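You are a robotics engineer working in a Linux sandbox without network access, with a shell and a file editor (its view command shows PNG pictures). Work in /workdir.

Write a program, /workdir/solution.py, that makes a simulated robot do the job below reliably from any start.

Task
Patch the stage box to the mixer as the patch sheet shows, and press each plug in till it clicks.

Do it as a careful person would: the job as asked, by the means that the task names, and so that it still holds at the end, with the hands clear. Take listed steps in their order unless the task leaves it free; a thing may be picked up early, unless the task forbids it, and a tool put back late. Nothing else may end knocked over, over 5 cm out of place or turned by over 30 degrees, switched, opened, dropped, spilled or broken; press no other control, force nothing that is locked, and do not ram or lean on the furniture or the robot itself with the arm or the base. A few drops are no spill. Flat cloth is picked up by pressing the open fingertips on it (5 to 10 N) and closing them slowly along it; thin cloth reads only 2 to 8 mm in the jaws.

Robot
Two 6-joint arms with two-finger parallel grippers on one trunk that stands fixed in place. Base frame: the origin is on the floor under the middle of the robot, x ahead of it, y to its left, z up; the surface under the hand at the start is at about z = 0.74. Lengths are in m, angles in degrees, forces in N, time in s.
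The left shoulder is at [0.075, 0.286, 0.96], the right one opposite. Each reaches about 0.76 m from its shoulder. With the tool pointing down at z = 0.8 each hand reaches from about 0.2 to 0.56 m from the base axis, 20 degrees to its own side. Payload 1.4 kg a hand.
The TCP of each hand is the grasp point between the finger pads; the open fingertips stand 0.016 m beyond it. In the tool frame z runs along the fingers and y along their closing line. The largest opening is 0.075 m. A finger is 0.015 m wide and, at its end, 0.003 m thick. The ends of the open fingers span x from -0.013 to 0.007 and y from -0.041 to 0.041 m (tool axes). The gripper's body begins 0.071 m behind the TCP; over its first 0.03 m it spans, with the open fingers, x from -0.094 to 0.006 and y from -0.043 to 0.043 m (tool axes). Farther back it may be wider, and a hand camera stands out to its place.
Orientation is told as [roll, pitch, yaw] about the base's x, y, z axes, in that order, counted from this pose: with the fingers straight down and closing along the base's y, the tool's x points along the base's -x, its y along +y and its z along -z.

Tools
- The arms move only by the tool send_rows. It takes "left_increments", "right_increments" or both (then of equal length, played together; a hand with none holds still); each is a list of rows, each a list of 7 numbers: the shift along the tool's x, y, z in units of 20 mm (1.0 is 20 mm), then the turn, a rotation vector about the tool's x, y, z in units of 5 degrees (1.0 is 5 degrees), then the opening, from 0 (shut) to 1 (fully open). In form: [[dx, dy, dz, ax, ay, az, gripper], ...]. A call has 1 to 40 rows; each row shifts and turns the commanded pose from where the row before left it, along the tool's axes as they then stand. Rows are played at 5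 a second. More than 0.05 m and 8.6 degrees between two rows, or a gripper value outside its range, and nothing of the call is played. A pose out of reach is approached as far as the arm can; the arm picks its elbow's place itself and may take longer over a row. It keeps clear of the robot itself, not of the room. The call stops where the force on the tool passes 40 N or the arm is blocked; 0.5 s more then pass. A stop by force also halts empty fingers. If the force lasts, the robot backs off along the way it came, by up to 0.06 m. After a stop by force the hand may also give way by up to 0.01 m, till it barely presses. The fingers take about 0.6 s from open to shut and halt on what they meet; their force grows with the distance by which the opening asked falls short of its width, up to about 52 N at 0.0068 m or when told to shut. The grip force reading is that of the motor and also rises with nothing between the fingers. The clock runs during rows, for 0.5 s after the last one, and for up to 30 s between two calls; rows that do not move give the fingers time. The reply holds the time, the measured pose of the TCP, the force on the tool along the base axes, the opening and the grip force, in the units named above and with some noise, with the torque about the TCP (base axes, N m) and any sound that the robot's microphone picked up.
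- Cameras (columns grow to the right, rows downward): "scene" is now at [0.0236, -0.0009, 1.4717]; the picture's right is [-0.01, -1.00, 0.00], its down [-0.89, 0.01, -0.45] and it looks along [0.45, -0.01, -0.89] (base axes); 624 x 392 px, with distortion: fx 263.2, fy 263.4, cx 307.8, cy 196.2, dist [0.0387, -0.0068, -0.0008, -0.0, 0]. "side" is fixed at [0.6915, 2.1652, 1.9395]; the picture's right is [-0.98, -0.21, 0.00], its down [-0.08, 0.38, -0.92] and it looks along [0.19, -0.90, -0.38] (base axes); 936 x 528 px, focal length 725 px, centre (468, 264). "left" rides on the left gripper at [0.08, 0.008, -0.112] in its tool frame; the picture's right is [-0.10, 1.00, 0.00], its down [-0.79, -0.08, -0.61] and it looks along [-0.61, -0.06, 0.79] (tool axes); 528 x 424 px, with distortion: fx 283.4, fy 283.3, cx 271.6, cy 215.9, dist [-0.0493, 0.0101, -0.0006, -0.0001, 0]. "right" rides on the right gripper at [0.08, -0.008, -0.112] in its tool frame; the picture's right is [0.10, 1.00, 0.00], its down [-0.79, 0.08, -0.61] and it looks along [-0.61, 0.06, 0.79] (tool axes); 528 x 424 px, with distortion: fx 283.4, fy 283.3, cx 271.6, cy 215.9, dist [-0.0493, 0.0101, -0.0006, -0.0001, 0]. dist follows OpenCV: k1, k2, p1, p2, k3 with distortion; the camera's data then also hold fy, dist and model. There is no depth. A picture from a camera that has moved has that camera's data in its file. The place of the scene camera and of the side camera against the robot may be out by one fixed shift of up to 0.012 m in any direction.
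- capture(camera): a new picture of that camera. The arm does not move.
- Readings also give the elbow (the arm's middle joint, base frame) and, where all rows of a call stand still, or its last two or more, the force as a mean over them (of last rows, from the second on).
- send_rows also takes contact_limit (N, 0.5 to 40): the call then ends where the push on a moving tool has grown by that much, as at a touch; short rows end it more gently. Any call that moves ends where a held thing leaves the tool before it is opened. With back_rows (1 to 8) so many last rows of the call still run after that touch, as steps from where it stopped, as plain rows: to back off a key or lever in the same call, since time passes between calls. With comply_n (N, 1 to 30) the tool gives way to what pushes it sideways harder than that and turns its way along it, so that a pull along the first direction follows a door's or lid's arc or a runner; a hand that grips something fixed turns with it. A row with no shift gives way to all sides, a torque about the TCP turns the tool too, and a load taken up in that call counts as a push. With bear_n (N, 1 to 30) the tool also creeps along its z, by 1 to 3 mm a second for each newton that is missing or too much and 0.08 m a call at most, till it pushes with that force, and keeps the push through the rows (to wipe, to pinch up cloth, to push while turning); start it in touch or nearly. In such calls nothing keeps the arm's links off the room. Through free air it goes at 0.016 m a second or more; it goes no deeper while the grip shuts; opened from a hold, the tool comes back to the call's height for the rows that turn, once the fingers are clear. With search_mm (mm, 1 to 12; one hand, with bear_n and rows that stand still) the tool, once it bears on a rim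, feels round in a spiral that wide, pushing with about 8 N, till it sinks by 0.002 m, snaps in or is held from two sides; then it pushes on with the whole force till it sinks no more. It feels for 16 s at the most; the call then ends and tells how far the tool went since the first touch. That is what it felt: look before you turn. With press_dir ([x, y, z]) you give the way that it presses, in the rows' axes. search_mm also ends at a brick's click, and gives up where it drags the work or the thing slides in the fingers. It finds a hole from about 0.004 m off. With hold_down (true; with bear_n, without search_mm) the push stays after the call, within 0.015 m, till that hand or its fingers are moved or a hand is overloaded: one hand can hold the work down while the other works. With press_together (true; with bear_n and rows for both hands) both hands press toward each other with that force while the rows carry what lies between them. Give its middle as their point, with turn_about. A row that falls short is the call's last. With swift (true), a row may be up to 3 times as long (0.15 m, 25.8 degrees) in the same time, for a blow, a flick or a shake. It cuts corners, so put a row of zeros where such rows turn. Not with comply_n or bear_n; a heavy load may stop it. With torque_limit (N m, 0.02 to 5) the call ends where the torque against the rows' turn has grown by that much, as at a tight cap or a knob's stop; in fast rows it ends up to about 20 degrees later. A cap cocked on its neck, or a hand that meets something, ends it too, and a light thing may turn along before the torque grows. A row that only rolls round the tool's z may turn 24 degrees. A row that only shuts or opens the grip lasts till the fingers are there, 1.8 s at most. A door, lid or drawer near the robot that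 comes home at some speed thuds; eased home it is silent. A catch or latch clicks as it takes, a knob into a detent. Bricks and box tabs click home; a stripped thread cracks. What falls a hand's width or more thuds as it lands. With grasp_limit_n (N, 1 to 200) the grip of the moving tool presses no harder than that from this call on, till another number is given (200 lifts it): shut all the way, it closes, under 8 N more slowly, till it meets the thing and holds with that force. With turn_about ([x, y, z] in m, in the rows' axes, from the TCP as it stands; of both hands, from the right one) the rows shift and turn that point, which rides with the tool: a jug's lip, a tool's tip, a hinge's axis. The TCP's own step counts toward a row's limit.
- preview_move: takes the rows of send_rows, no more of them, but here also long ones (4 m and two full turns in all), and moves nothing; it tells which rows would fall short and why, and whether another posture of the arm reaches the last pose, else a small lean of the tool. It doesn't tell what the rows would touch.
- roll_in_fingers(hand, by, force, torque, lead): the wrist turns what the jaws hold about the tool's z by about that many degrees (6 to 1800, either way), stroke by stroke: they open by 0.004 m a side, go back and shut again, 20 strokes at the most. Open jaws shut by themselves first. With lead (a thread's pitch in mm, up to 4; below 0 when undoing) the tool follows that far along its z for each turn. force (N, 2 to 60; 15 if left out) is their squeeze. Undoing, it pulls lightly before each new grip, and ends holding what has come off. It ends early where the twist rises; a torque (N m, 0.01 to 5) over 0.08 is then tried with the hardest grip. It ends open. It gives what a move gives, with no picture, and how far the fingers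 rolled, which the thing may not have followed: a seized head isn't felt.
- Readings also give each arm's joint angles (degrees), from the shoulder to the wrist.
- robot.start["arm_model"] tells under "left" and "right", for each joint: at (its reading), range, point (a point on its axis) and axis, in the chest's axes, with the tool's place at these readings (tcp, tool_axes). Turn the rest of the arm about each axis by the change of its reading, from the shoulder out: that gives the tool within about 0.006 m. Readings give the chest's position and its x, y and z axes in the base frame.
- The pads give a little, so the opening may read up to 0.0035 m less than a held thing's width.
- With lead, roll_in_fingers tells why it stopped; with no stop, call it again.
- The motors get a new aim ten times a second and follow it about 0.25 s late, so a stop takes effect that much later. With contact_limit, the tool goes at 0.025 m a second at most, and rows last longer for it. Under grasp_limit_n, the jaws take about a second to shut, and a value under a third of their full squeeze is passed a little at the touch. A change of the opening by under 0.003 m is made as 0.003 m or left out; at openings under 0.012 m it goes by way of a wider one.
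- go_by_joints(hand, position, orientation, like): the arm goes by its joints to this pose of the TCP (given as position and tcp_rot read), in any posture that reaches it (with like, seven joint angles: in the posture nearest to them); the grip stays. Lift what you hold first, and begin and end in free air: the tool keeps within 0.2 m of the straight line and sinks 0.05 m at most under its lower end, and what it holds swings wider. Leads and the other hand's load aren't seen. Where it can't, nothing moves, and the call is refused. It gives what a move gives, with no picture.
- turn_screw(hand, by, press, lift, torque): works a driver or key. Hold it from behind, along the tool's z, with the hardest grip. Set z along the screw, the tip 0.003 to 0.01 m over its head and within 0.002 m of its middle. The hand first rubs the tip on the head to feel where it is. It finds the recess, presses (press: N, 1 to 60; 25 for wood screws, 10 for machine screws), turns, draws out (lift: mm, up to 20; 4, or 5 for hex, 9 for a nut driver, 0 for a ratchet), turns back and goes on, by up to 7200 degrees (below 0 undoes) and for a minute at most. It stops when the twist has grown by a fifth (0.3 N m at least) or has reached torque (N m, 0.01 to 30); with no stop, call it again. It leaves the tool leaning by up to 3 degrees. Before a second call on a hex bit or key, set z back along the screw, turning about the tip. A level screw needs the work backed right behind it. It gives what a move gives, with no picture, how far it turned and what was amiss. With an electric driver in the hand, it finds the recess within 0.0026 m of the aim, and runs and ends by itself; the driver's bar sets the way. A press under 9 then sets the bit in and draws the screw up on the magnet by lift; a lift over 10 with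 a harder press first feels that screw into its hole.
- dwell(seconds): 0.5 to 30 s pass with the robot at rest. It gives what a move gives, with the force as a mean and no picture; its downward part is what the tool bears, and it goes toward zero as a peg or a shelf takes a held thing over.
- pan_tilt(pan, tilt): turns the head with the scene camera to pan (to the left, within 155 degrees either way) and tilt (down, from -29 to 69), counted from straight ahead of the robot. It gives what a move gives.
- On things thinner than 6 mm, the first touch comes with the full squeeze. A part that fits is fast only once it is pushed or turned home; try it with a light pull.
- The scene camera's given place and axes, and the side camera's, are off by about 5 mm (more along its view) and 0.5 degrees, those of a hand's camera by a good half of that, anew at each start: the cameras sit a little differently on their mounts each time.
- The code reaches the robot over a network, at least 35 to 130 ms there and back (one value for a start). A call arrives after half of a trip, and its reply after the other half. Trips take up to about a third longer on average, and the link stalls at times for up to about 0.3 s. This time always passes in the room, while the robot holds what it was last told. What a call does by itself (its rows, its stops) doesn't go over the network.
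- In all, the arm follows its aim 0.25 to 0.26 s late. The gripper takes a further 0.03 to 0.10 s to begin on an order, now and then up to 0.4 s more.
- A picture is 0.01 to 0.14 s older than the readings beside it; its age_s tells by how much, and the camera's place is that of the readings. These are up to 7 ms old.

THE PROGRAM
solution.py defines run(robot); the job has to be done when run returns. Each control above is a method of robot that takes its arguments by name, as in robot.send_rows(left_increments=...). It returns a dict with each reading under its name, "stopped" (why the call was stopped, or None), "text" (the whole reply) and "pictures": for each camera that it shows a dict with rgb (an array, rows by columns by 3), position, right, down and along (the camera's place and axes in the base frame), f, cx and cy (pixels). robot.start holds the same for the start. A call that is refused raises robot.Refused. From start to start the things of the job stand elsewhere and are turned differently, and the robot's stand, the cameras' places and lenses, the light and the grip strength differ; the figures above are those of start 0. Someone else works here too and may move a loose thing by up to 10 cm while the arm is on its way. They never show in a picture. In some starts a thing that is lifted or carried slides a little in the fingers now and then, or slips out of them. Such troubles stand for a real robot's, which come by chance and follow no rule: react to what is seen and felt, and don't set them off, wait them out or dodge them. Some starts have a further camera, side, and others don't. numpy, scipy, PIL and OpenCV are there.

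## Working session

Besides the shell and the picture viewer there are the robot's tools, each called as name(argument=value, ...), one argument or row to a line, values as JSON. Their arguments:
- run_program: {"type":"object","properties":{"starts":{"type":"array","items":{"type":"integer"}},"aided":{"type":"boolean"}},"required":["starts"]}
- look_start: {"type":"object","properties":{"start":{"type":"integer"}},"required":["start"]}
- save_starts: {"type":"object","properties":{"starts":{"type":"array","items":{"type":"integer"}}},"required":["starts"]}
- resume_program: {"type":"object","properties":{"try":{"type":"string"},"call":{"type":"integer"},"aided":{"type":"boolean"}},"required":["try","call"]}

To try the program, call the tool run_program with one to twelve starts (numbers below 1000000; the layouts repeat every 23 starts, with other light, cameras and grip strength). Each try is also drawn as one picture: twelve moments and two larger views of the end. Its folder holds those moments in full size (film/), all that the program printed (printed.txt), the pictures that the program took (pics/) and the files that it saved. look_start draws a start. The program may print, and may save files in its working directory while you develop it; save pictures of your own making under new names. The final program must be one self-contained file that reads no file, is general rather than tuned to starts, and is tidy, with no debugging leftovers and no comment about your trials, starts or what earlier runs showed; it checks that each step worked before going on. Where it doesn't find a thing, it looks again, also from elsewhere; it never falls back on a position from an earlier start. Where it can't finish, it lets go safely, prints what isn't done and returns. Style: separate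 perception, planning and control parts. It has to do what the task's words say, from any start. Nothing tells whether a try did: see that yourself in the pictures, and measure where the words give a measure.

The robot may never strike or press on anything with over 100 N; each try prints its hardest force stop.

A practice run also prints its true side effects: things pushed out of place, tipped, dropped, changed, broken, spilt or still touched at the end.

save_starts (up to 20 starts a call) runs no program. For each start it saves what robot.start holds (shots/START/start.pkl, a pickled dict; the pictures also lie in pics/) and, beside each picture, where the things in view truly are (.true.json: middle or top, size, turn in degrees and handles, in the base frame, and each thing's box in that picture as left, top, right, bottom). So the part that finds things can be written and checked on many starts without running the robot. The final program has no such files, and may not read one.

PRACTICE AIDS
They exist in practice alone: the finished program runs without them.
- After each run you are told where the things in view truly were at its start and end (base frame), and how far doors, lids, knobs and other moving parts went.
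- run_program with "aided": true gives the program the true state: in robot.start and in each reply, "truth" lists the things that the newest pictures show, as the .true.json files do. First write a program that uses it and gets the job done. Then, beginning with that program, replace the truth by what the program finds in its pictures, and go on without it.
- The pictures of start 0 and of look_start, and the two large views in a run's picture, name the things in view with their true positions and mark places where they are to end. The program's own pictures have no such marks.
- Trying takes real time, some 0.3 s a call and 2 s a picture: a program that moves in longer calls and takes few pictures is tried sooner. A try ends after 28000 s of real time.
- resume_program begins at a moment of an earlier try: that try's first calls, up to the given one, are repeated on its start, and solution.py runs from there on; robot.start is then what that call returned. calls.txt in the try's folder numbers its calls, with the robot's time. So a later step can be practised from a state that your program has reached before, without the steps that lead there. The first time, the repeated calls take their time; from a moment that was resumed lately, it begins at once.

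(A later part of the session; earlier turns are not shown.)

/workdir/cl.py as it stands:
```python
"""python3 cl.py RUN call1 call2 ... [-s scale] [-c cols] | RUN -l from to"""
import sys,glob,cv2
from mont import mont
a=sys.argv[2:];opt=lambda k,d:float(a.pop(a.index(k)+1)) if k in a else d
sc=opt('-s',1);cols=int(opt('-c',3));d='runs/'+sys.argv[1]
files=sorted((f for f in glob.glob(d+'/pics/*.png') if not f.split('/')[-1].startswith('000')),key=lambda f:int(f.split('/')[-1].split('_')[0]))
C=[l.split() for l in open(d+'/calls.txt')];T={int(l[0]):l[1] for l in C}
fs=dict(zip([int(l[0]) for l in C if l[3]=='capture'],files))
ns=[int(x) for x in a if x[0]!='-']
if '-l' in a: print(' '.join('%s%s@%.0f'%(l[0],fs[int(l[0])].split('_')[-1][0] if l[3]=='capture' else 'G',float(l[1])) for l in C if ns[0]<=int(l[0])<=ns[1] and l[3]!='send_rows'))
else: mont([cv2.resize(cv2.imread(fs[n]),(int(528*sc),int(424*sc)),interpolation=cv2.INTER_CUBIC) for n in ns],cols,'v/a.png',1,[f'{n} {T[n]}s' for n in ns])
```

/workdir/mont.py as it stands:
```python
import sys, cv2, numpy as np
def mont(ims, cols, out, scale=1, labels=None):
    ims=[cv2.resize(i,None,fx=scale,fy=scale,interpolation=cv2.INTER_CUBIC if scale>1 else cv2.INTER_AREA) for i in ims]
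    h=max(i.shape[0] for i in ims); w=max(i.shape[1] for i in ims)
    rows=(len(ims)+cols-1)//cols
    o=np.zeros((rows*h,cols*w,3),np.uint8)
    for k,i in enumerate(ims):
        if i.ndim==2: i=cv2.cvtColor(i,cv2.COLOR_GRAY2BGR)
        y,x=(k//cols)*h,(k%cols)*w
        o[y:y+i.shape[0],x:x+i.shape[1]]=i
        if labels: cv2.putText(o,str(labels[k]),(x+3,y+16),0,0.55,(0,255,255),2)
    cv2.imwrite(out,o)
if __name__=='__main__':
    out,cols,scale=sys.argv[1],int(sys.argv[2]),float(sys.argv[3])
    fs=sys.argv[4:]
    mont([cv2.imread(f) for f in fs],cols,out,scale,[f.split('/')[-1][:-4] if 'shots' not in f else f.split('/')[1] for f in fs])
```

run_program(
  starts=[134,135,136,137,138,139,140,141,142,143,144,145],
)

```text
start 134: the program ran to its end; ended at 1772 s after 1464 calls; force stops 0; side effects: none; picture: runs/044_start134/film.png
truly, at the start (base frame, m): red lead middle [0.559, -0.476, 0.744]; red female plug middle [0.419, -0.442, 0.75], turned 81.0 degrees; red male plug middle [0.414, -0.492, 0.75], turned -71.0 degrees; blue lead middle [0.64, 0.086, 0.745]; blue female plug middle [0.497, 0.105, 0.75], turned -11.0 degrees; blue male plug middle [0.496, 0.055, 0.75], turned 89.0 degrees; yellow lead middle [0.484, 0.281, 0.744]; yellow female plug middle [0.342, 0.309, 0.75], turned 71.0 degrees; yellow male plug middle [0.34, 0.259, 0.75], turned -83.0 degrees; green lead middle [0.465, -0.396, 0.744]; green female plug middle [0.321, -0.383, 0.75], turned -80.0 degrees; green male plug middle [0.324, -0.433, 0.75], turned -69.0 degrees; orange lead middle [0.519, 0.115, 0.744]; orange female plug middle [0.374, 0.104, 0.75], turned 105.0 degrees; orange male plug middle [0.386, 0.055, 0.75], turned -73.0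 degrees; six channel mixer middle [0.422, -0.156, 0.77], turned -93.0 degrees
truly, at the end (base frame, m): red lead middle [0.619, -0.123, 0.874]; red female plug middle [0.592, -0.032, 0.817], turned -1.0 degrees; red male plug middle [0.489, -0.137, 0.816], turned -3.0 degrees; blue lead middle [0.576, -0.001, 0.854]; blue female plug middle [0.593, -0.077, 0.817], turned 0.0 degrees; blue male plug middle [0.494, -0.049, 0.816], turned -1.0 degrees; yellow lead middle [0.535, -0.178, 0.866]; yellow female plug middle [0.593, -0.121, 0.817], turned 1.0 degrees; yellow male plug middle [0.483, -0.269, 0.816], turned -1.0 degrees; green lead middle [0.608, -0.138, 0.887]; green female plug middle [0.594, -0.208, 0.817], turned -1.0 degrees; green male plug middle [0.493, -0.093, 0.816], turned -1.0 degrees; orange lead middle [0.595, -0.196, 0.848]; orange female plug middle [0.594, -0.253, 0.817], turned 1.0 degrees; orange male plug middle [0.485, -0.225, 0.816], turned -2.0 degrees; six channel mixer middle [0.422, -0.156, 0.77], turned -93.0 degrees
All leads are patched as the sheet shows.

start 135: the program ran to its end; ended at 1740 s after 1397 calls; force stops 0; side effects: none; picture: runs/044_start135/film.png
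truly, at the start (base frame, m): red lead middle [0.488, -0.42, 0.744]; red female plug middle [0.344, -0.404, 0.75], turned 88.0 degrees; red male plug middle [0.346, -0.454, 0.75], turned -65.0 degrees; blue lead middle [0.511, 0.124, 0.744]; blue female plug middle [0.368, 0.142, 0.75], turned -83.0 degrees; blue male plug middle [0.369, 0.092, 0.75], turned 76.0 degrees; yellow lead middle [0.57, 0.337, 0.744]; yellow female plug middle [0.427, 0.314, 0.75], turned 96.0 degrees; yellow male plug middle [0.442, 0.266, 0.75], turned 26.0 degrees; green lead middle [0.461, -0.318, 0.744]; green female plug middle [0.32, -0.281, 0.75], turned -89.0 degrees; green male plug middle [0.315, -0.331, 0.75], turned -78.0 degrees; orange lead middle [0.44, 0.248, 0.744]; orange female plug middle [0.296, 0.258, 0.75], turned -155.0 degrees; orange male plug middle [0.3, 0.208, 0.75], turned -76.0 degrees; six channel mixer middle [0.378, -0.106, 0.77], turned -88.0 degrees
truly, at the end (base frame, m): red lead middle [0.561, -0.088, 0.86]; red female plug middle [0.552, 0.015, 0.817], turned -3.0 degrees; red male plug middle [0.444, -0.081, 0.816], turned 2.0 degrees; blue lead middle [0.548, 0.025, 0.842]; blue female plug middle [0.552, -0.029, 0.817], turned 1.0 degrees; blue male plug middle [0.44, 0.007, 0.816], turned 3.0 degrees; yellow lead middle [0.543, -0.117, 0.866]; yellow female plug middle [0.552, -0.074, 0.817], turned -1.0 degrees; yellow male plug middle [0.448, -0.213, 0.816], turned 4.0 degrees; green lead middle [0.498, -0.168, 0.888]; green female plug middle [0.55, -0.161, 0.817], turned -3.0 degrees; green male plug middle [0.442, -0.037, 0.816], turned 2.0 degrees; orange lead middle [0.56, -0.145, 0.841]; orange female plug middle [0.55, -0.205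, 0.817], turned 1.0 degrees; orange male plug middle [0.447, -0.169, 0.816], turned 0.0 degrees; six channel mixer middle [0.378, -0.106, 0.77], turned -88.0 degrees
green male plug: the green male plug is not in the right hand
All leads are patched as the sheet shows.

start 136: the program ran to its end; ended at 1852 s after 1507 calls; force stops 0; side effects: none; picture: runs/044_start136/film.png
truly, at the start (base frame, m): red lead middle [0.531, -0.392, 0.744]; red female plug middle [0.389, -0.371, 0.75], turned 86.0 degrees; red male plug middle [0.387, -0.421, 0.75], turned -36.0 degrees; blue lead middle [0.474, 0.125, 0.744]; blue female plug middle [0.347, 0.185, 0.75], turned 152.0 degrees; blue male plug middle [0.326, 0.14, 0.75], turned 147.0 degrees; yellow lead middle [0.514, 0.335, 0.745]; yellow female plug middle [0.375, 0.388, 0.75], turned -120.0 degrees; yellow male plug middle [0.374, 0.34, 0.75], turned -72.0 degrees; green lead middle [0.563, -0.303, 0.744]; green female plug middle [0.422, -0.276, 0.75], turned -21.0 degrees; green male plug middle [0.417, -0.327, 0.75], turned -111.0 degrees; orange lead middle [0.494, 0.265, 0.745]; orange female plug middle [0.358, 0.29, 0.75], turned -82.0 degrees; orange male plug middle [0.344, 0.246, 0.75], turned 102.0 degrees; six channel mixer middle [0.372, -0.052, 0.77], turned -96.0 degrees
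truly, at the end (base frame, m): red lead middle [0.557, -0.038, 0.836]; red female plug middle [0.558, 0.05, 0.817], turned -1.0 degrees; red male plug middle [0.441, -0.037, 0.816], turned -4.0 degrees; blue lead middle [0.525, 0.029, 0.835]; blue female plug middle [0.558, 0.006, 0.817], turned 2.0 degrees; blue male plug middle [0.451, 0.05, 0.816], turned -7.0 degrees; yellow lead middle [0.524, -0.081, 0.846]; yellow female plug middle [0.558, -0.039, 0.817], turned 1.0 degrees; yellow male plug middle [0.427, -0.169, 0.816], turned -5.0 degrees; green lead middle [0.548, -0.024, 0.91]; green female plug middle [0.558, -0.126, 0.817], turned -1.0 degrees; green male plug middle [0.446, 0.007, 0.816], turned -6.0 degrees; orange lead middle [0.488, -0.216, 0.893]; orange female plug middle [0.557, -0.17, 0.817], turned 0.0 degrees; orange male plug middle [0.431, -0.125, 0.816], turned -4.0 degrees; six channel mixer middle [0.372, -0.052, 0.77], turned -96.0 degrees
orange male plug: the orange male plug has turned in the fingers
All leads are patched as the sheet shows.

start 137: the program ran to its end; ended at 1839 s after 1546 calls; force stops 0; side effects: none; picture: runs/044_start137/film.png
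truly, at the start (base frame, m): red lead middle [0.542, -0.425, 0.744]; red female plug middle [0.436, -0.326, 0.75], turned 52.0 degrees; red male plug middle [0.407, -0.368, 0.75], turned -101.0 degrees; blue lead middle [0.545, 0.265, 0.744]; blue female plug middle [0.408, 0.219, 0.75], turned -57.0 degrees; blue male plug middle [0.43, 0.174, 0.75], turned 101.0 degrees; yellow lead middle [0.517, 0.524, 0.744]; yellow female plug middle [0.386, 0.462, 0.75], turned 108.0 degrees; yellow male plug middle [0.414, 0.421, 0.75], turned -46.0 degrees; green lead middle [0.534, -0.205, 0.744]; green female plug middle [0.389, -0.202, 0.75], turned -76.0 degrees; green male plug middle [0.395, -0.251, 0.75], turned -64.0 degrees; orange lead middle [0.502, 0.389, 0.744]; orange female plug middle [0.362, 0.352, 0.75], turned 97.0 degrees; orange male plug middle [0.382, 0.306, 0.75], turned -57.0 degrees; six channel mixer middle [0.342, -0.018, 0.77], turned -91.0 degrees
truly, at the end (base frame, m): red lead middle [0.526, -0.002, 0.884]; red female plug middle [0.509, 0.1, 0.817], turned -1.0 degrees; red male plug middle [0.409, 0.003, 0.816], turned 0.0 degrees; blue lead middle [0.516, 0.113, 0.838]; blue female plug middle [0.508, 0.056, 0.817], turned 1.0 degrees; blue male plug middle [0.411, 0.091, 0.816], turned -1.0 degrees; yellow lead middle [0.488, -0.055, 0.883]; yellow female plug middle [0.508, 0.012, 0.817], turned 1.0 degrees; yellow male plug middle [0.407, -0.128, 0.816], turned 0.0 degrees; green lead middle [0.438, -0.046, 0.851]; green female plug middle [0.508, -0.076, 0.817], turned -1.0 degrees; green male plug middle [0.41, 0.047, 0.816], turned 0.0 degrees; orange lead middle [0.513, -0.056, 0.843]; orange female plug middle [0.508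, -0.12, 0.817], turned -1.0 degrees; orange male plug middle [0.408, -0.085, 0.816], turned -1.0 degrees
orange female plug: the orange female plug is not in the left hand
red female plug: the red female plug is not in the right hand
blue male plug: the blue male plug is not in the left hand
All leads are patched as the sheet shows.

start 138: the program ran to its end; ended at 1695 s after 1420 calls; force stops 0; side effects: none; picture: runs/044_start138/film.png
truly, at the start (base frame, m): red lead middle [0.552, -0.407, 0.744]; red female plug middle [0.408, -0.423, 0.75], turned 101.0 degrees; red male plug middle [0.421, -0.471, 0.75], turned -52.0 degrees; blue lead middle [0.509, 0.07, 0.744]; blue female plug middle [0.367, 0.098, 0.75], turned -86.0 degrees; blue male plug middle [0.365, 0.048, 0.75], turned 72.0 degrees; yellow lead middle [0.391, 0.282, 0.745]; yellow female plug middle [0.259, 0.342, 0.75], turned -106.0 degrees; yellow male plug middle [0.246, 0.293, 0.75], turned -107.0 degrees; green lead middle [0.391, -0.358, 0.744]; green female plug middle [0.254, -0.309, 0.75], turned -94.0 degrees; green male plug middle [0.244, -0.358, 0.75], turned -83.0 degrees; orange lead middle [0.431, 0.263, 0.748]; orange female plug middle [0.288, 0.232, 0.75], turned 8.0 degrees; orange male plug middle [0.311, 0.185, 0.75], turned -71.0 degrees; six channel mixer middle [0.329, -0.131, 0.77], turned -87.0 degrees
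truly, at the end (base frame, m): red lead middle [0.504, -0.112, 0.912]; red female plug middle [0.506, -0.014, 0.817], turned 4.0 degrees; red male plug middle [0.395, -0.106, 0.816], turned 5.0 degrees; blue lead middle [0.493, 0.005, 0.91]; blue female plug middle [0.509, -0.059, 0.817], turned 5.0 degrees; blue male plug middle [0.391, -0.018, 0.816], turned 4.0 degrees; yellow lead middle [0.514, -0.213, 0.878]; yellow female plug middle [0.513, -0.103, 0.817], turned 3.0 degrees; yellow male plug middle [0.401, -0.238, 0.816], turned 5.0 degrees; green lead middle [0.445, -0.191, 0.877]; green female plug middle [0.518, -0.19, 0.817], turned 2.0 degrees; green male plug middle [0.392, -0.062, 0.816], turned 3.0 degrees; orange lead middle [0.501, -0.156, 0.841]; orange female plug middle [0.521, -0.234, 0.817], turned 4.0 degrees; orange male plug middle [0.399, -0.194, 0.816], turned 5.0 degrees; six channel mixer middle [0.329, -0.131, 0.77], turned -87.0 degrees
All leads are patched as the sheet shows.

start 139: the program ran to its end; ended at 1866 s after 1558 calls; force stops 0; side effects: none; picture: runs/044_start139/film.png
truly, at the start (base frame, m): red lead middle [0.589, -0.496, 0.744]; red female plug middle [0.449, -0.459, 0.75], turned 80.0 degrees; red male plug middle [0.443, -0.509, 0.75], turned -73.0 degrees; blue lead middle [0.533, 0.068, 0.744]; blue female plug middle [0.389, 0.083, 0.75], turned -81.0 degrees; blue male plug middle [0.392, 0.033, 0.75], turned 77.0 degrees; yellow lead middle [0.57, 0.346, 0.744]; yellow female plug middle [0.428, 0.32, 0.75], turned 93.0 degrees; yellow male plug middle [0.444, 0.273, 0.75], turned -61.0 degrees; green lead middle [0.475, -0.419, 0.744]; green female plug middle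 [0.341, -0.368, 0.75], turned -147.0 degrees; green male plug middle [0.327, -0.416, 0.75], turned 146.0 degrees; orange lead middle [0.565, 0.151, 0.744]; orange female plug middle [0.422, 0.176, 0.75], turned 73.0 degrees; orange male plug middle [0.421, 0.126, 0.75], turned -81.0 degrees; six channel mixer middle [0.425, -0.16, 0.77], turned -90.0 degrees
truly, at the end (base frame, m): red lead middle [0.607, -0.147, 0.864]; red female plug middle [0.603, -0.043, 0.817], turned -2.0 degrees; red male plug middle [0.492, -0.138, 0.816], turned 0.0 degrees; blue lead middle [0.579, -0.069, 0.843]; blue female plug middle [0.602, -0.087, 0.817], turned 1.0 degrees; blue male plug middle [0.491, -0.05, 0.817], turned -1.0 degrees; yellow lead middle [0.582, -0.199, 0.872]; yellow female plug middle [0.601, -0.132, 0.817], turned -2.0 degrees; yellow male plug middle [0.49, -0.269, 0.816], turned -1.0 degrees; green lead middle [0.532, -0.224, 0.877]; green female plug middle [0.598, -0.219, 0.817], turned -4.0 degrees; green male plug middle [0.492, -0.094, 0.816], turned 0.0 degrees; orange lead middle [0.572, -0.244, 0.836]; orange female plug middle [0.596, -0.264, 0.817], turned -1.0 degrees; orange male plug middle [0.491, -0.226, 0.817], turned 0.0 degrees; six channel mixer middle [0.425, -0.16, 0.77], turned -90.0 degrees
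All leads are patched as the sheet shows.

start 140: the program ran to its end; ended at 3570 s after 2263 calls; force stops 0; side effects: none; picture: runs/044_start140/film.png
truly, at the start (base frame, m): red lead middle [0.467, -0.349, 0.744]; red female plug middle [0.322, -0.355, 0.75], turned 69.0 degrees; red male plug middle [0.332, -0.404, 0.75], turned 95.0 degrees; blue lead middle [0.482, 0.205, 0.744]; blue female plug middle [0.339, 0.225, 0.75], turned 99.0 degrees; blue male plug middle [0.339, 0.175, 0.75], turned 76.0 degrees; yellow lead middle [0.399, 0.381, 0.744]; yellow female plug middle [0.26, 0.424, 0.75], turned 65.0 degrees; yellow male plug middle [0.253, 0.374, 0.75], turned -89.0 degrees; green lead middle [0.525, -0.319, 0.745]; green female plug middle [0.418, -0.223, 0.75], turned -124.0 degrees; green male plug middle [0.391, -0.26, 0.75], turned -70.0 degrees; orange lead middle [0.366, 0.263, 0.745]; orange female plug middle [0.253, 0.252, 0.75], turned -44.0 degrees; orange male plug middle [0.237, 0.204, 0.75], turned -105.0 degrees; six channel mixer middle [0.339, -0.008, 0.77], turned -92.0 degrees
truly, at the end (base frame, m): red lead middle [0.464, 0.078, 0.84]; red female plug middle [0.508, 0.1, 0.817], turned 1.0 degrees; red male plug middle [0.44, 0.009, 0.751], turned 8.0 degrees; blue lead middle [0.488, 0.059, 0.853]; blue female plug middle [0.508, 0.055, 0.818], turned 1.0 degrees; blue male plug middle [0.41, 0.097, 0.817], turned -2.0 degrees; yellow lead middle [0.523, -0.099, 0.853]; yellow female plug middle [0.508, 0.012, 0.817], turned 0.0 degrees; yellow male plug middle [0.401, -0.121, 0.816], turned 2.0 degrees; green lead middle [0.493, 0.031, 0.863]; green female plug middle [0.508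, -0.076, 0.817], turned 0.0 degrees; green male plug middle [0.408, 0.055, 0.816], turned -2.0 degrees; orange lead middle [0.526, -0.089, 0.833]; orange female plug middle [0.508, -0.12, 0.817], turned 1.0 degrees; orange male plug middle [0.403, -0.077, 0.816], turned -3.0 degrees
red male plug: the left hand missed the red male plug
green male plug: the left arm was held up on its way
green male plug: the left arm was held up on its way
green male plug: the left arm was held up on its way
green male plug: the left arm was held up on its way
green male plug: the left arm was held up on its way
green male plug: the left arm was held up on its way
green male plug: the left arm was held up on its way
green male plug: the left arm was held up on its way
green male plug: the left arm was held up on its way
green male plug: the left arm was held up on its way
green male plug: the left arm was held up on its way
green male plug: the left arm was held up on its way
red male plug: not home in its socket
red female plug: not home in its socket
red male plug: the red male plug is nowhere to be seen
red male plug: the red male plug is nowhere to be seen
red male plug: the red male plug is nowhere to be seen
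red male plug: the red male plug is nowhere to be seen
red male plug: the red male plug is nowhere to be seen
red male plug: the red male plug is nowhere to be seen
red male plug: the red male plug is nowhere to be seen
red male plug: the red male plug is nowhere to be seen
red male plug: the right hand does not see the red male plug
red male plug: the red male plug is nowhere to be seen
red male plug: the red male plug is nowhere to be seen
red male plug: the left hand does not see the red male plug
Not done: the red male plug is not in mixer socket 3

start 141: the program ran to its end; ended at 1457 s after 1240 calls; force stops 0; side effects: none; picture: runs/044_start141/film.png
truly, at the start (base frame, m): red lead middle [0.448, -0.426, 0.744]; red female plug middle [0.312, -0.378, 0.75], turned 75.0 degrees; red male plug middle [0.302, -0.427, 0.75], turned -77.0 degrees; blue lead middle [0.57, 0.145, 0.744]; blue female plug middle [0.427, 0.173, 0.75], turned -86.0 degrees; blue male plug middle [0.425, 0.123, 0.75], turned 72.0 degrees; yellow lead middle [0.525, 0.449, 0.745]; yellow female plug middle [0.393, 0.387, 0.75], turned -54.0 degrees; yellow male plug middle [0.422, 0.345, 0.75], turned 25.0 degrees; green lead middle [0.578, -0.361, 0.744]; green female plug middle [0.467, -0.269, 0.75], turned -114.0 degrees; green male plug middle [0.441, -0.311, 0.75], turned -103.0 degrees; orange lead middle [0.438, 0.342, 0.744]; orange female plug middle [0.309, 0.276, 0.75], turned 127.0 degrees; orange male plug middle [0.337, 0.235, 0.75], turned 133.0 degrees; six channel mixer middle [0.394, -0.057, 0.77], turned -90.0 degrees
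truly, at the end (base frame, m): red lead middle [0.587, -0.019, 0.855]; red female plug middle [0.569, 0.071, 0.817], turned 0.0 degrees; red male plug middle [0.46, -0.034, 0.816], turned 1.0 degrees; blue lead middle [0.552, 0.045, 0.845]; blue female plug middle [0.569, 0.027, 0.817], turned 2.0 degrees; blue male plug middle [0.46, 0.054, 0.816], turned -1.0 degrees; yellow lead middle [0.55, -0.066, 0.876]; yellow female plug middle [0.569, -0.017, 0.817], turned 1.0 degrees; yellow male plug middle [0.461, -0.166, 0.816], turned 0.0 degrees; green lead middle [0.564, -0.065, 0.911]; green female plug middle [0.569, -0.105, 0.817], turned -2.0 degrees; green male plug middle [0.461, 0.01, 0.816], turned 1.0 degrees; orange lead middle [0.572, -0.093, 0.841]; orange female plug middle [0.569, -0.149, 0.817], turned 1.0 degrees; orange male plug middle [0.461, -0.122, 0.816], turned 1.0 degrees; six channel mixer middle [0.394, -0.057, 0.77], turned -90.0 degrees
All leads are patched as the sheet shows.

start 142: the program ran to its end; ended at 1871 s after 1454 calls; force stops 0; side effects: none; picture: runs/044_start142/film.png
truly, at the start (base frame, m): red lead middle [0.432, -0.423, 0.744]; red female plug middle [0.288, -0.404, 0.75], turned 87.0 degrees; red male plug middle [0.289, -0.454, 0.75], turned -66.0 degrees; blue lead middle [0.536, 0.057, 0.744]; blue female plug middle [0.42, 0.142, 0.75], turned -174.0 degrees; blue male plug middle [0.394, 0.099, 0.75], turned 134.0 degrees; yellow lead middle [0.505, 0.336, 0.744]; yellow female plug middle [0.364, 0.371, 0.75], turned 68.0 degrees; yellow male plug middle [0.359, 0.321, 0.75], turned -86.0 degrees; green lead middle [0.468, -0.29, 0.744]; green female plug middle [0.323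, -0.294, 0.75], turned -39.0 degrees; green male plug middle [0.332, -0.343, 0.75], turned -122.0 degrees; orange lead middle [0.463, 0.208, 0.744]; orange female plug middle [0.319, 0.226, 0.75], turned 75.0 degrees; orange male plug middle [0.32, 0.176, 0.75], turned -79.0 degrees; six channel mixer middle [0.334, -0.112, 0.77], turned -92.0 degrees
truly, at the end (base frame, m): red lead middle [0.518, -0.101, 0.883]; red female plug middle [0.5, -0.009, 0.817], turned -6.0 degrees; red male plug middle [0.4, -0.092, 0.816], turned -2.0 degrees; blue lead middle [0.517, 0.001, 0.844]; blue female plug middle [0.496, -0.053, 0.817], turned -4.0 degrees; blue male plug middle [0.404, -0.004, 0.816], turned -3.0 degrees; yellow lead middle [0.51, -0.188, 0.89]; yellow female plug middle [0.492, -0.097, 0.817], turned -6.0 degrees; yellow male plug middle [0.396, -0.224, 0.816], turned -1.0 degrees; green lead middle [0.507, -0.083, 0.878]; green female plug middle [0.484, -0.183, 0.817], turned -5.0 degrees; green male plug middle [0.402, -0.048, 0.816], turned -2.0 degrees; orange lead middle [0.498, -0.177, 0.851]; orange female plug middle [0.479, -0.227, 0.817], turned -3.0 degrees; orange male plug middle [0.398, -0.18, 0.817], turned -2.0 degrees; six channel mixer middle [0.334, -0.112, 0.77], turned -92.0 degrees
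green female plug: the stage box is not where it was
orange female plug: not home in its socket
All leads are patched as the sheet shows.

start 143: the program ran to its end; ended at 1762 s after 1504 calls; force stops 0; side effects: none; picture: runs/044_start143/film.png
truly, at the start (base frame, m): red lead middle [0.453, -0.503, 0.744]; red female plug middle [0.309, -0.493, 0.75], turned 85.0 degrees; red male plug middle [0.312, -0.543, 0.75], turned -63.0 degrees; blue lead middle [0.541, 0.019, 0.744]; blue female plug middle [0.41, 0.074, 0.75], turned 79.0 degrees; blue male plug middle [0.393, 0.027, 0.75], turned 128.0 degrees; yellow lead middle [0.415, 0.373, 0.744]; yellow female plug middle [0.283, 0.316, 0.75], turned 106.0 degrees; yellow male plug middle [0.309, 0.273, 0.75], turned -48.0 degrees; green lead middle [0.571, -0.388, 0.744]; green female plug middle [0.472, -0.355, 0.75], turned 66.0 degrees; green male plug middle [0.452, -0.401, 0.75], turned -101.0 degrees; orange lead middle [0.467, 0.099, 0.744]; orange female plug middle [0.341, 0.161, 0.75], turned 124.0 degrees; orange male plug middle [0.319, 0.116, 0.75], turned -118.0 degrees; six channel mixer middle [0.392, -0.153, 0.77], turned -89.0 degrees
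truly, at the end (base frame, m): red lead middle [0.546, -0.133, 0.877]; red female plug middle [0.558, -0.05, 0.817], turned 0.0 degrees; red male plug middle [0.457, -0.13, 0.816], turned 1.0 degrees; blue lead middle [0.561, -0.02, 0.897]; blue female plug middle [0.558, -0.094, 0.817], turned 1.0 degrees; blue male plug middle [0.457, -0.042, 0.817], turned 1.0 degrees; yellow lead middle [0.554, -0.244, 0.907]; yellow female plug middle [0.558, -0.138, 0.817], turned 3.0 degrees; yellow male plug middle [0.46, -0.262, 0.816], turned 2.0 degrees; green lead middle [0.545, -0.121, 0.886]; green female plug middle [0.558, -0.226, 0.817], turned 0.0 degrees; green male plug middle [0.456, -0.087, 0.817], turned 1.0 degrees; orange lead middle [0.54, -0.18, 0.866]; orange female plug middle [0.558, -0.27, 0.817], turned 0.0 degrees; orange male plug middle [0.459, -0.219, 0.816], turned 1.0 degrees; six channel mixer middle [0.392, -0.153, 0.77], turned -89.0 degrees
yellow male plug: the right hand missed the yellow male plug
All leads are patched as the sheet shows.

start 144: the program ran to its end; ended at 2097 s after 1584 calls; force stops 0; side effects: none; picture: runs/044_start144/film.png
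truly, at the start (base frame, m): red lead middle [0.508, -0.355, 0.744]; red female plug middle [0.365, -0.377, 0.75], turned 103.0 degrees; red male plug middle [0.38, -0.425, 0.75], turned -49.0 degrees; blue lead middle [0.444, 0.155, 0.744]; blue female plug middle [0.302, 0.182, 0.75], turned -86.0 degrees; blue male plug middle [0.3, 0.132, 0.75], turned 72.0 degrees; yellow lead middle [0.478, 0.451, 0.744]; yellow female plug middle [0.344, 0.397, 0.75], turned 104.0 degrees; yellow male plug middle [0.369, 0.354, 0.75], turned -50.0 degrees; green lead middle [0.417, -0.307, 0.744]; green female plug middle [0.292, -0.271, 0.75], turned 74.0 degrees; green male plug middle [0.269, -0.315, 0.75], turned -140.0 degrees; orange lead middle [0.432, 0.257, 0.744]; orange female plug middle [0.291, 0.292, 0.75], turned 68.0 degrees; orange male plug middle [0.286, 0.242, 0.75], turned -86.0 degrees; six channel mixer middle [0.33, -0.058, 0.77], turned -88.0 degrees
truly, at the end (base frame, m): red lead middle [0.446, 0.014, 0.821]; red female plug middle [0.508, 0.05, 0.817], turned 1.0 degrees; red male plug middle [0.395, -0.035, 0.816], turned 2.0 degrees; blue lead middle [0.495, 0.091, 0.875]; blue female plug middle [0.508, 0.006, 0.817], turned 3.0 degrees; blue male plug middle [0.394, 0.053, 0.817], turned 0.0 degrees; yellow lead middle [0.448, -0.066, 0.857]; yellow female plug middle [0.508, -0.038, 0.817], turned 2.0 degrees; yellow male plug middle [0.399, -0.166, 0.816], turned 2.0 degrees; green lead middle [0.517, -0.034, 0.879]; green female plug middle [0.508, -0.126, 0.817], turned -2.0 degrees; green male plug middle [0.394, 0.01, 0.816], turned 2.0 degrees; orange lead middle [0.494, -0.091, 0.839]; orange female plug middle [0.507, -0.17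, 0.818], turned 3.0 degrees; orange male plug middle [0.398, -0.122, 0.816], turned -1.0 degrees; six channel mixer middle [0.33, -0.058, 0.77], turned -88.0 degrees
blue female plug: the left arm was held up on its way
blue female plug: the blue female plug is not in the left hand
red female plug: not home in its socket
All leads are patched as the sheet shows.

start 145: the program ran to its end; ended at 1560 s after 1307 calls; force stops 0; side effects: none; picture: runs/044_start145/film.png
truly, at the start (base frame, m): red lead middle [0.586, -0.505, 0.744]; red female plug middle [0.456, -0.442, 0.75], turned 78.0 degrees; red male plug middle [0.441, -0.49, 0.75], turned -87.0 degrees; blue lead middle [0.561, 0.015, 0.744]; blue female plug middle [0.419, 0.042, 0.75], turned -87.0 degrees; blue male plug middle [0.416, -0.008, 0.75], turned 72.0 degrees; yellow lead middle [0.446, 0.349, 0.744]; yellow female plug middle [0.303, 0.324, 0.75], turned 92.0 degrees; yellow male plug middle [0.319, 0.277, 0.75], turned -62.0 degrees; green lead middle [0.474, -0.405, 0.744]; green female plug middle [0.348, -0.399, 0.75], turned 86.0 degrees; green male plug middle [0.333, -0.446, 0.75], turned -108.0 degrees; orange lead middle [0.485, 0.087, 0.744]; orange female plug middle [0.369, 0.153, 0.75], turned 69.0 degrees; orange male plug middle [0.339, 0.113, 0.75], turned -140.0 degrees; six channel mixer middle [0.385, -0.177, 0.77], turned -89.0 degrees
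truly, at the end (base frame, m): red lead middle [0.55, -0.154, 0.861]; red female plug middle [0.576, -0.063, 0.817], turned -1.0 degrees; red male plug middle [0.451, -0.154, 0.816], turned 1.0 degrees; blue lead middle [0.552, -0.083, 0.848]; blue female plug middle [0.578, -0.107, 0.817], turned 2.0 degrees; blue male plug middle [0.449, -0.066, 0.816], turned 1.0 degrees; yellow lead middle [0.56, -0.264, 0.886]; yellow female plug middle [0.575, -0.151, 0.817], turned 0.0 degrees; yellow male plug middle [0.452, -0.286, 0.816], turned 2.0 degrees; green lead middle [0.55, -0.218, 0.882]; green female plug middle [0.575, -0.239, 0.817], turned -2.0 degrees; green male plug middle [0.45, -0.11, 0.816], turned 0.0 degrees; orange lead middle [0.56, -0.258, 0.843]; orange female plug middle [0.574, -0.283, 0.817], turned 0.0 degrees; orange male plug middle [0.451, -0.242, 0.816], turned 5.0 degrees; six channel mixer middle [0.385, -0.177, 0.77], turned -89.0 degrees
red male plug: the red male plug is not in the right hand
All leads are patched as the sheet shows.
```

```bash
cd /workdir && cmp solution.py runs/044_start145/solution.py && echo "solution.py = tested file" && python3 - <<'EOF'
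import glob,cv2
from mont import mont
ims=[];lab=[]
for s in range(134,146):
    fs=sorted(glob.glob(f'runs/044_start{s}/pics/*right.png'),key=lambda f:int(f.split('/')[-1].split('_')[0]))
    ims.append(cv2.imread(fs[-1])[:330]);lab.append(str(s))
mont(ims,4,'v/ends044.png',1,lab)
EOF
python3 cl.py 044_start140 -l 1250 1750
```

```text
solution.py = tested file
1251G@1538 1257G@1545 1264G@1553 1269G@1559 1272G@1563 1279G@1572 1283G@1577 1287G@1582 1296G@1593 1303G@1601 1307G@1605 1310G@1609 1314G@1613 1317G@1617 1321G@1622 1324G@1625 1331G@1633 1337G@1640 1342G@1646 1346G@1650 1349G@1654 1355G@1661 1358G@1665 1370G@1680 1394l@1707 1399l@1712 1407l@1720 1415l@1727 1419l@1731 1422G@1734 1423G@1735 1447l@1763 1451r@1772 1454l@1781 1457r@1789 1460l@1798 1463r@1807 1466l@1816 1469r@1825 1472l@1833 1475r@1843 1478l@1853 1481r@1863 1484l@1872 1487r@1882 1490l@1891 1493r@1899 1496l@1909 1499r@1919 1502l@1928 1505r@1938 1508r@1953 1511r@1956 1517r@1962 1528r@1979 1538l@1992 1541l@1994 1557l@2012 1568l@2026 1574l@2033 1578l@2037 1585l@2043 1589l@2048 1593G@2052 1594G@2053 1600G@2060 1603G@2063 1606G@2066 1609G@2069 1627l@2089 1631r@2098 1634l@2106 1637r@2115 1640l@2124 1643r@2133 1646l@2141 1648l@2144 1650l@2148 1652l@2153 1654l@2158 1657r@2171 1660l@2181 1663r@2195 1666l@2206 1669r@2216 1672l@2224 1681l@2235 1684r@2243 1687l@2251 1690r@2259 1693l@2268 1696r@2277 1699l@2285 1701l@2288 1703l@2293 1706r@2302 1709l@2309 1712r@2317 1714r@2320 1717l@2331 1720r@2345 1723r@2356 1726l@2364 1740l@2381 1743r@2389 1746l@2397 1749r@2406
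```

View /workdir/v/ends044.png

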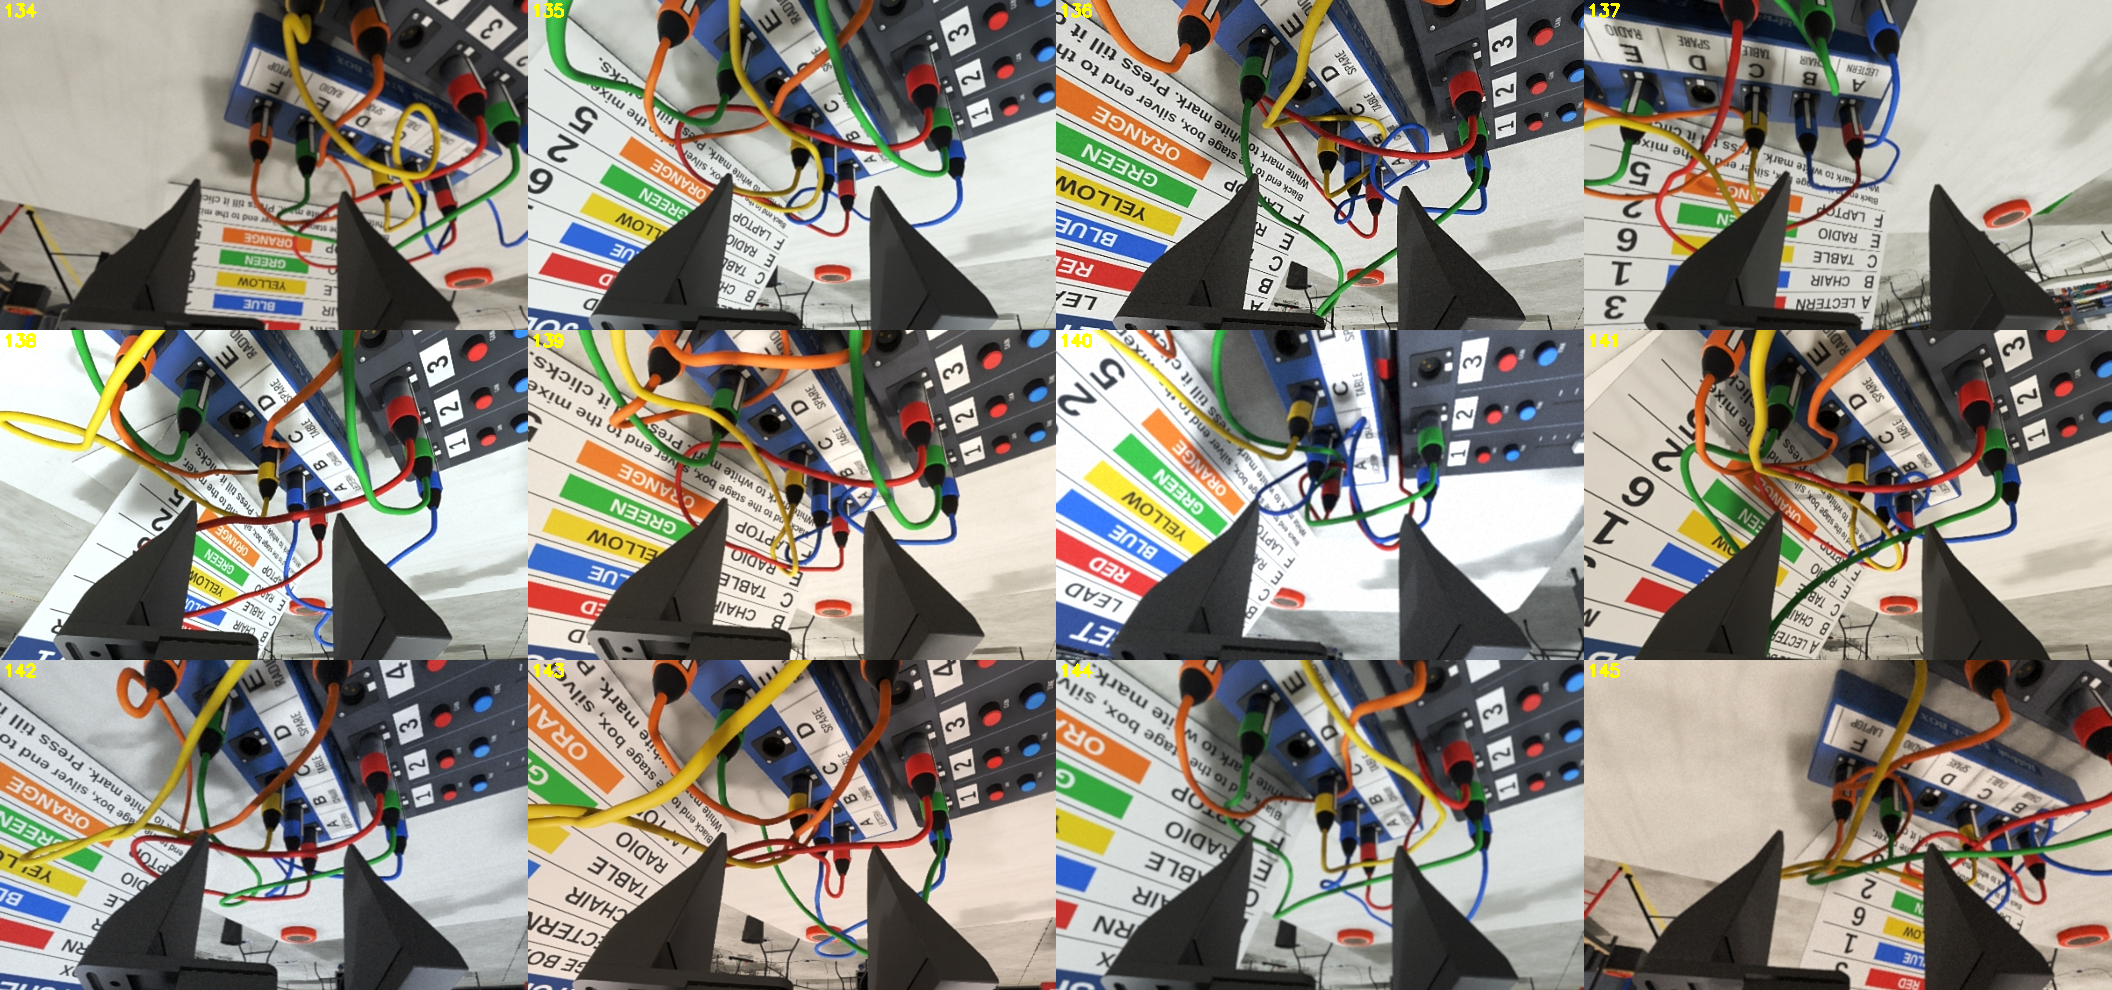

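View /workdir/runs/044_start140/film.png

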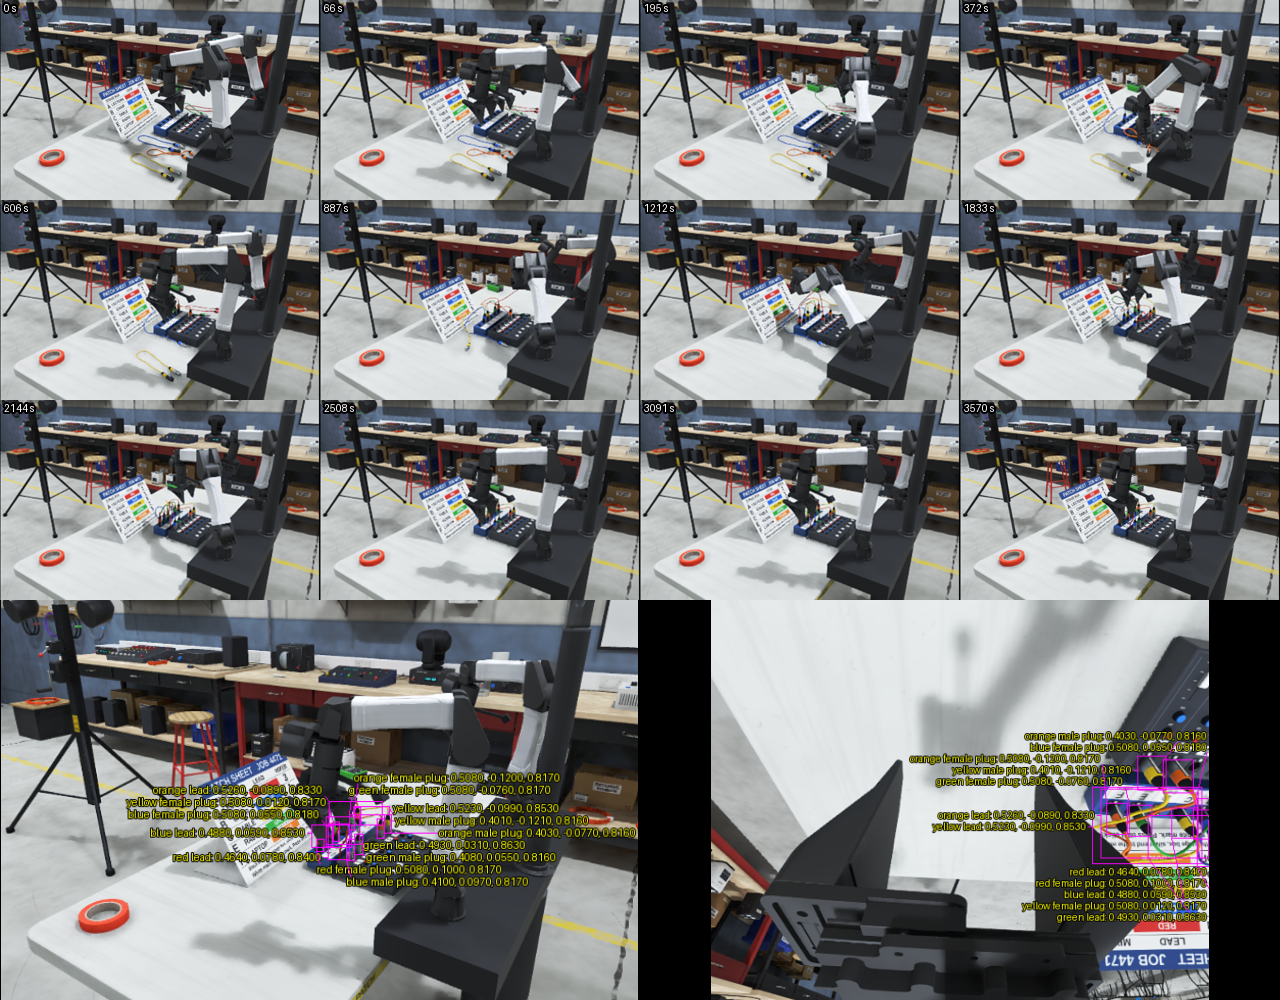

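```bash
cd /workdir && L=$(python3 cl.py 044_start140 -l 1150 1250); echo $L; P=$(echo $L | tr ' ' '\n' | grep -v G | sed 's/[lrs]@.*//' | tail -5 | tr '\n' ' '); python3 cl.py 044_start140 $P 1394 1399 1407 -s 0.85 -c 4
```

```text
1179r@1443 1187r@1457 1189r@1458 1195r@1465 1207r@1482 1215l@1491 1218l@1494 1237l@1520 1241G@1526 1245G@1530
```

View /workdir/v/a.png

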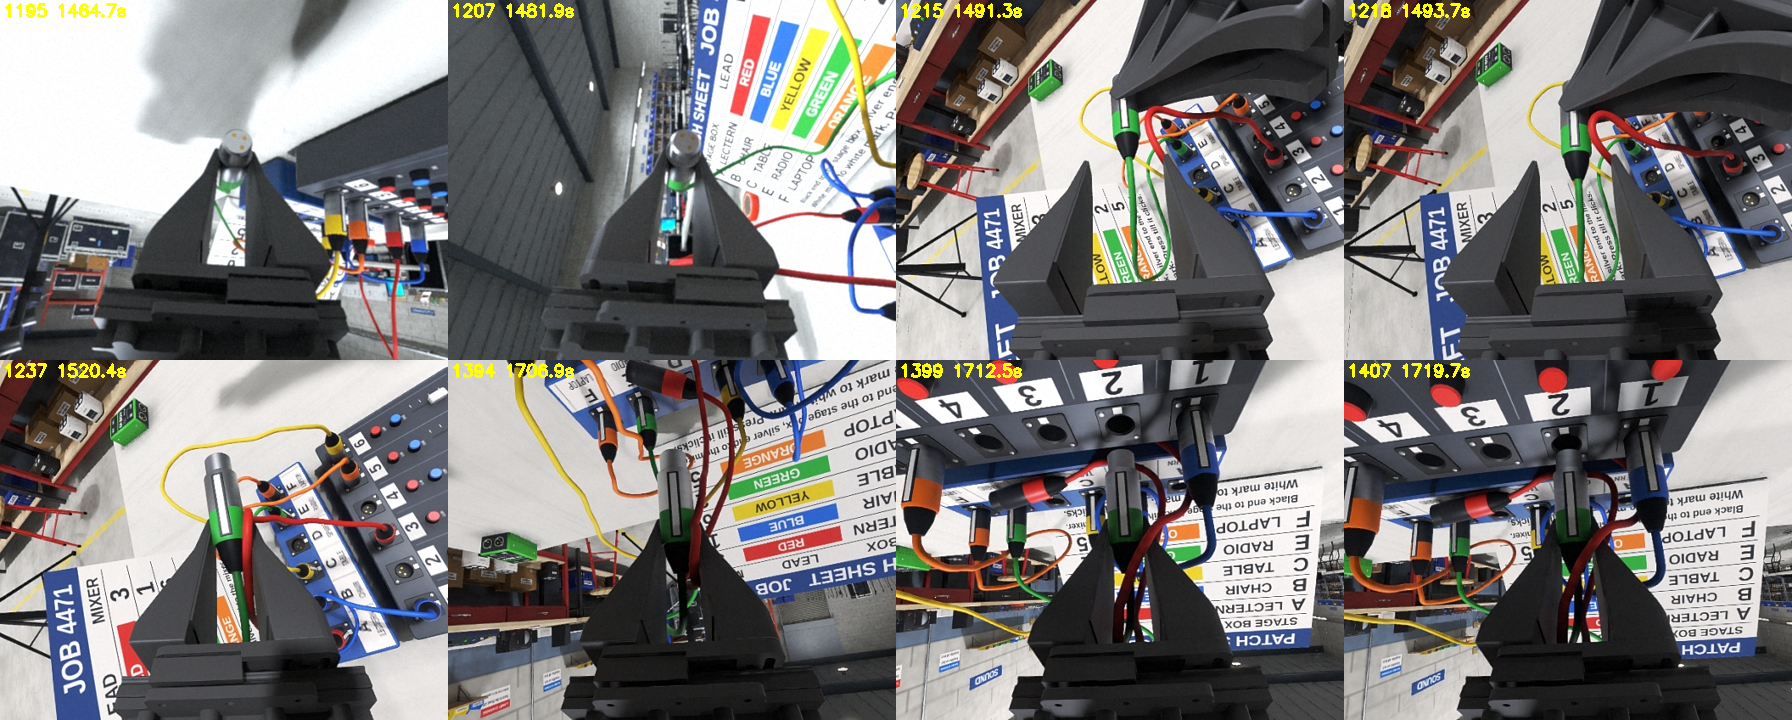

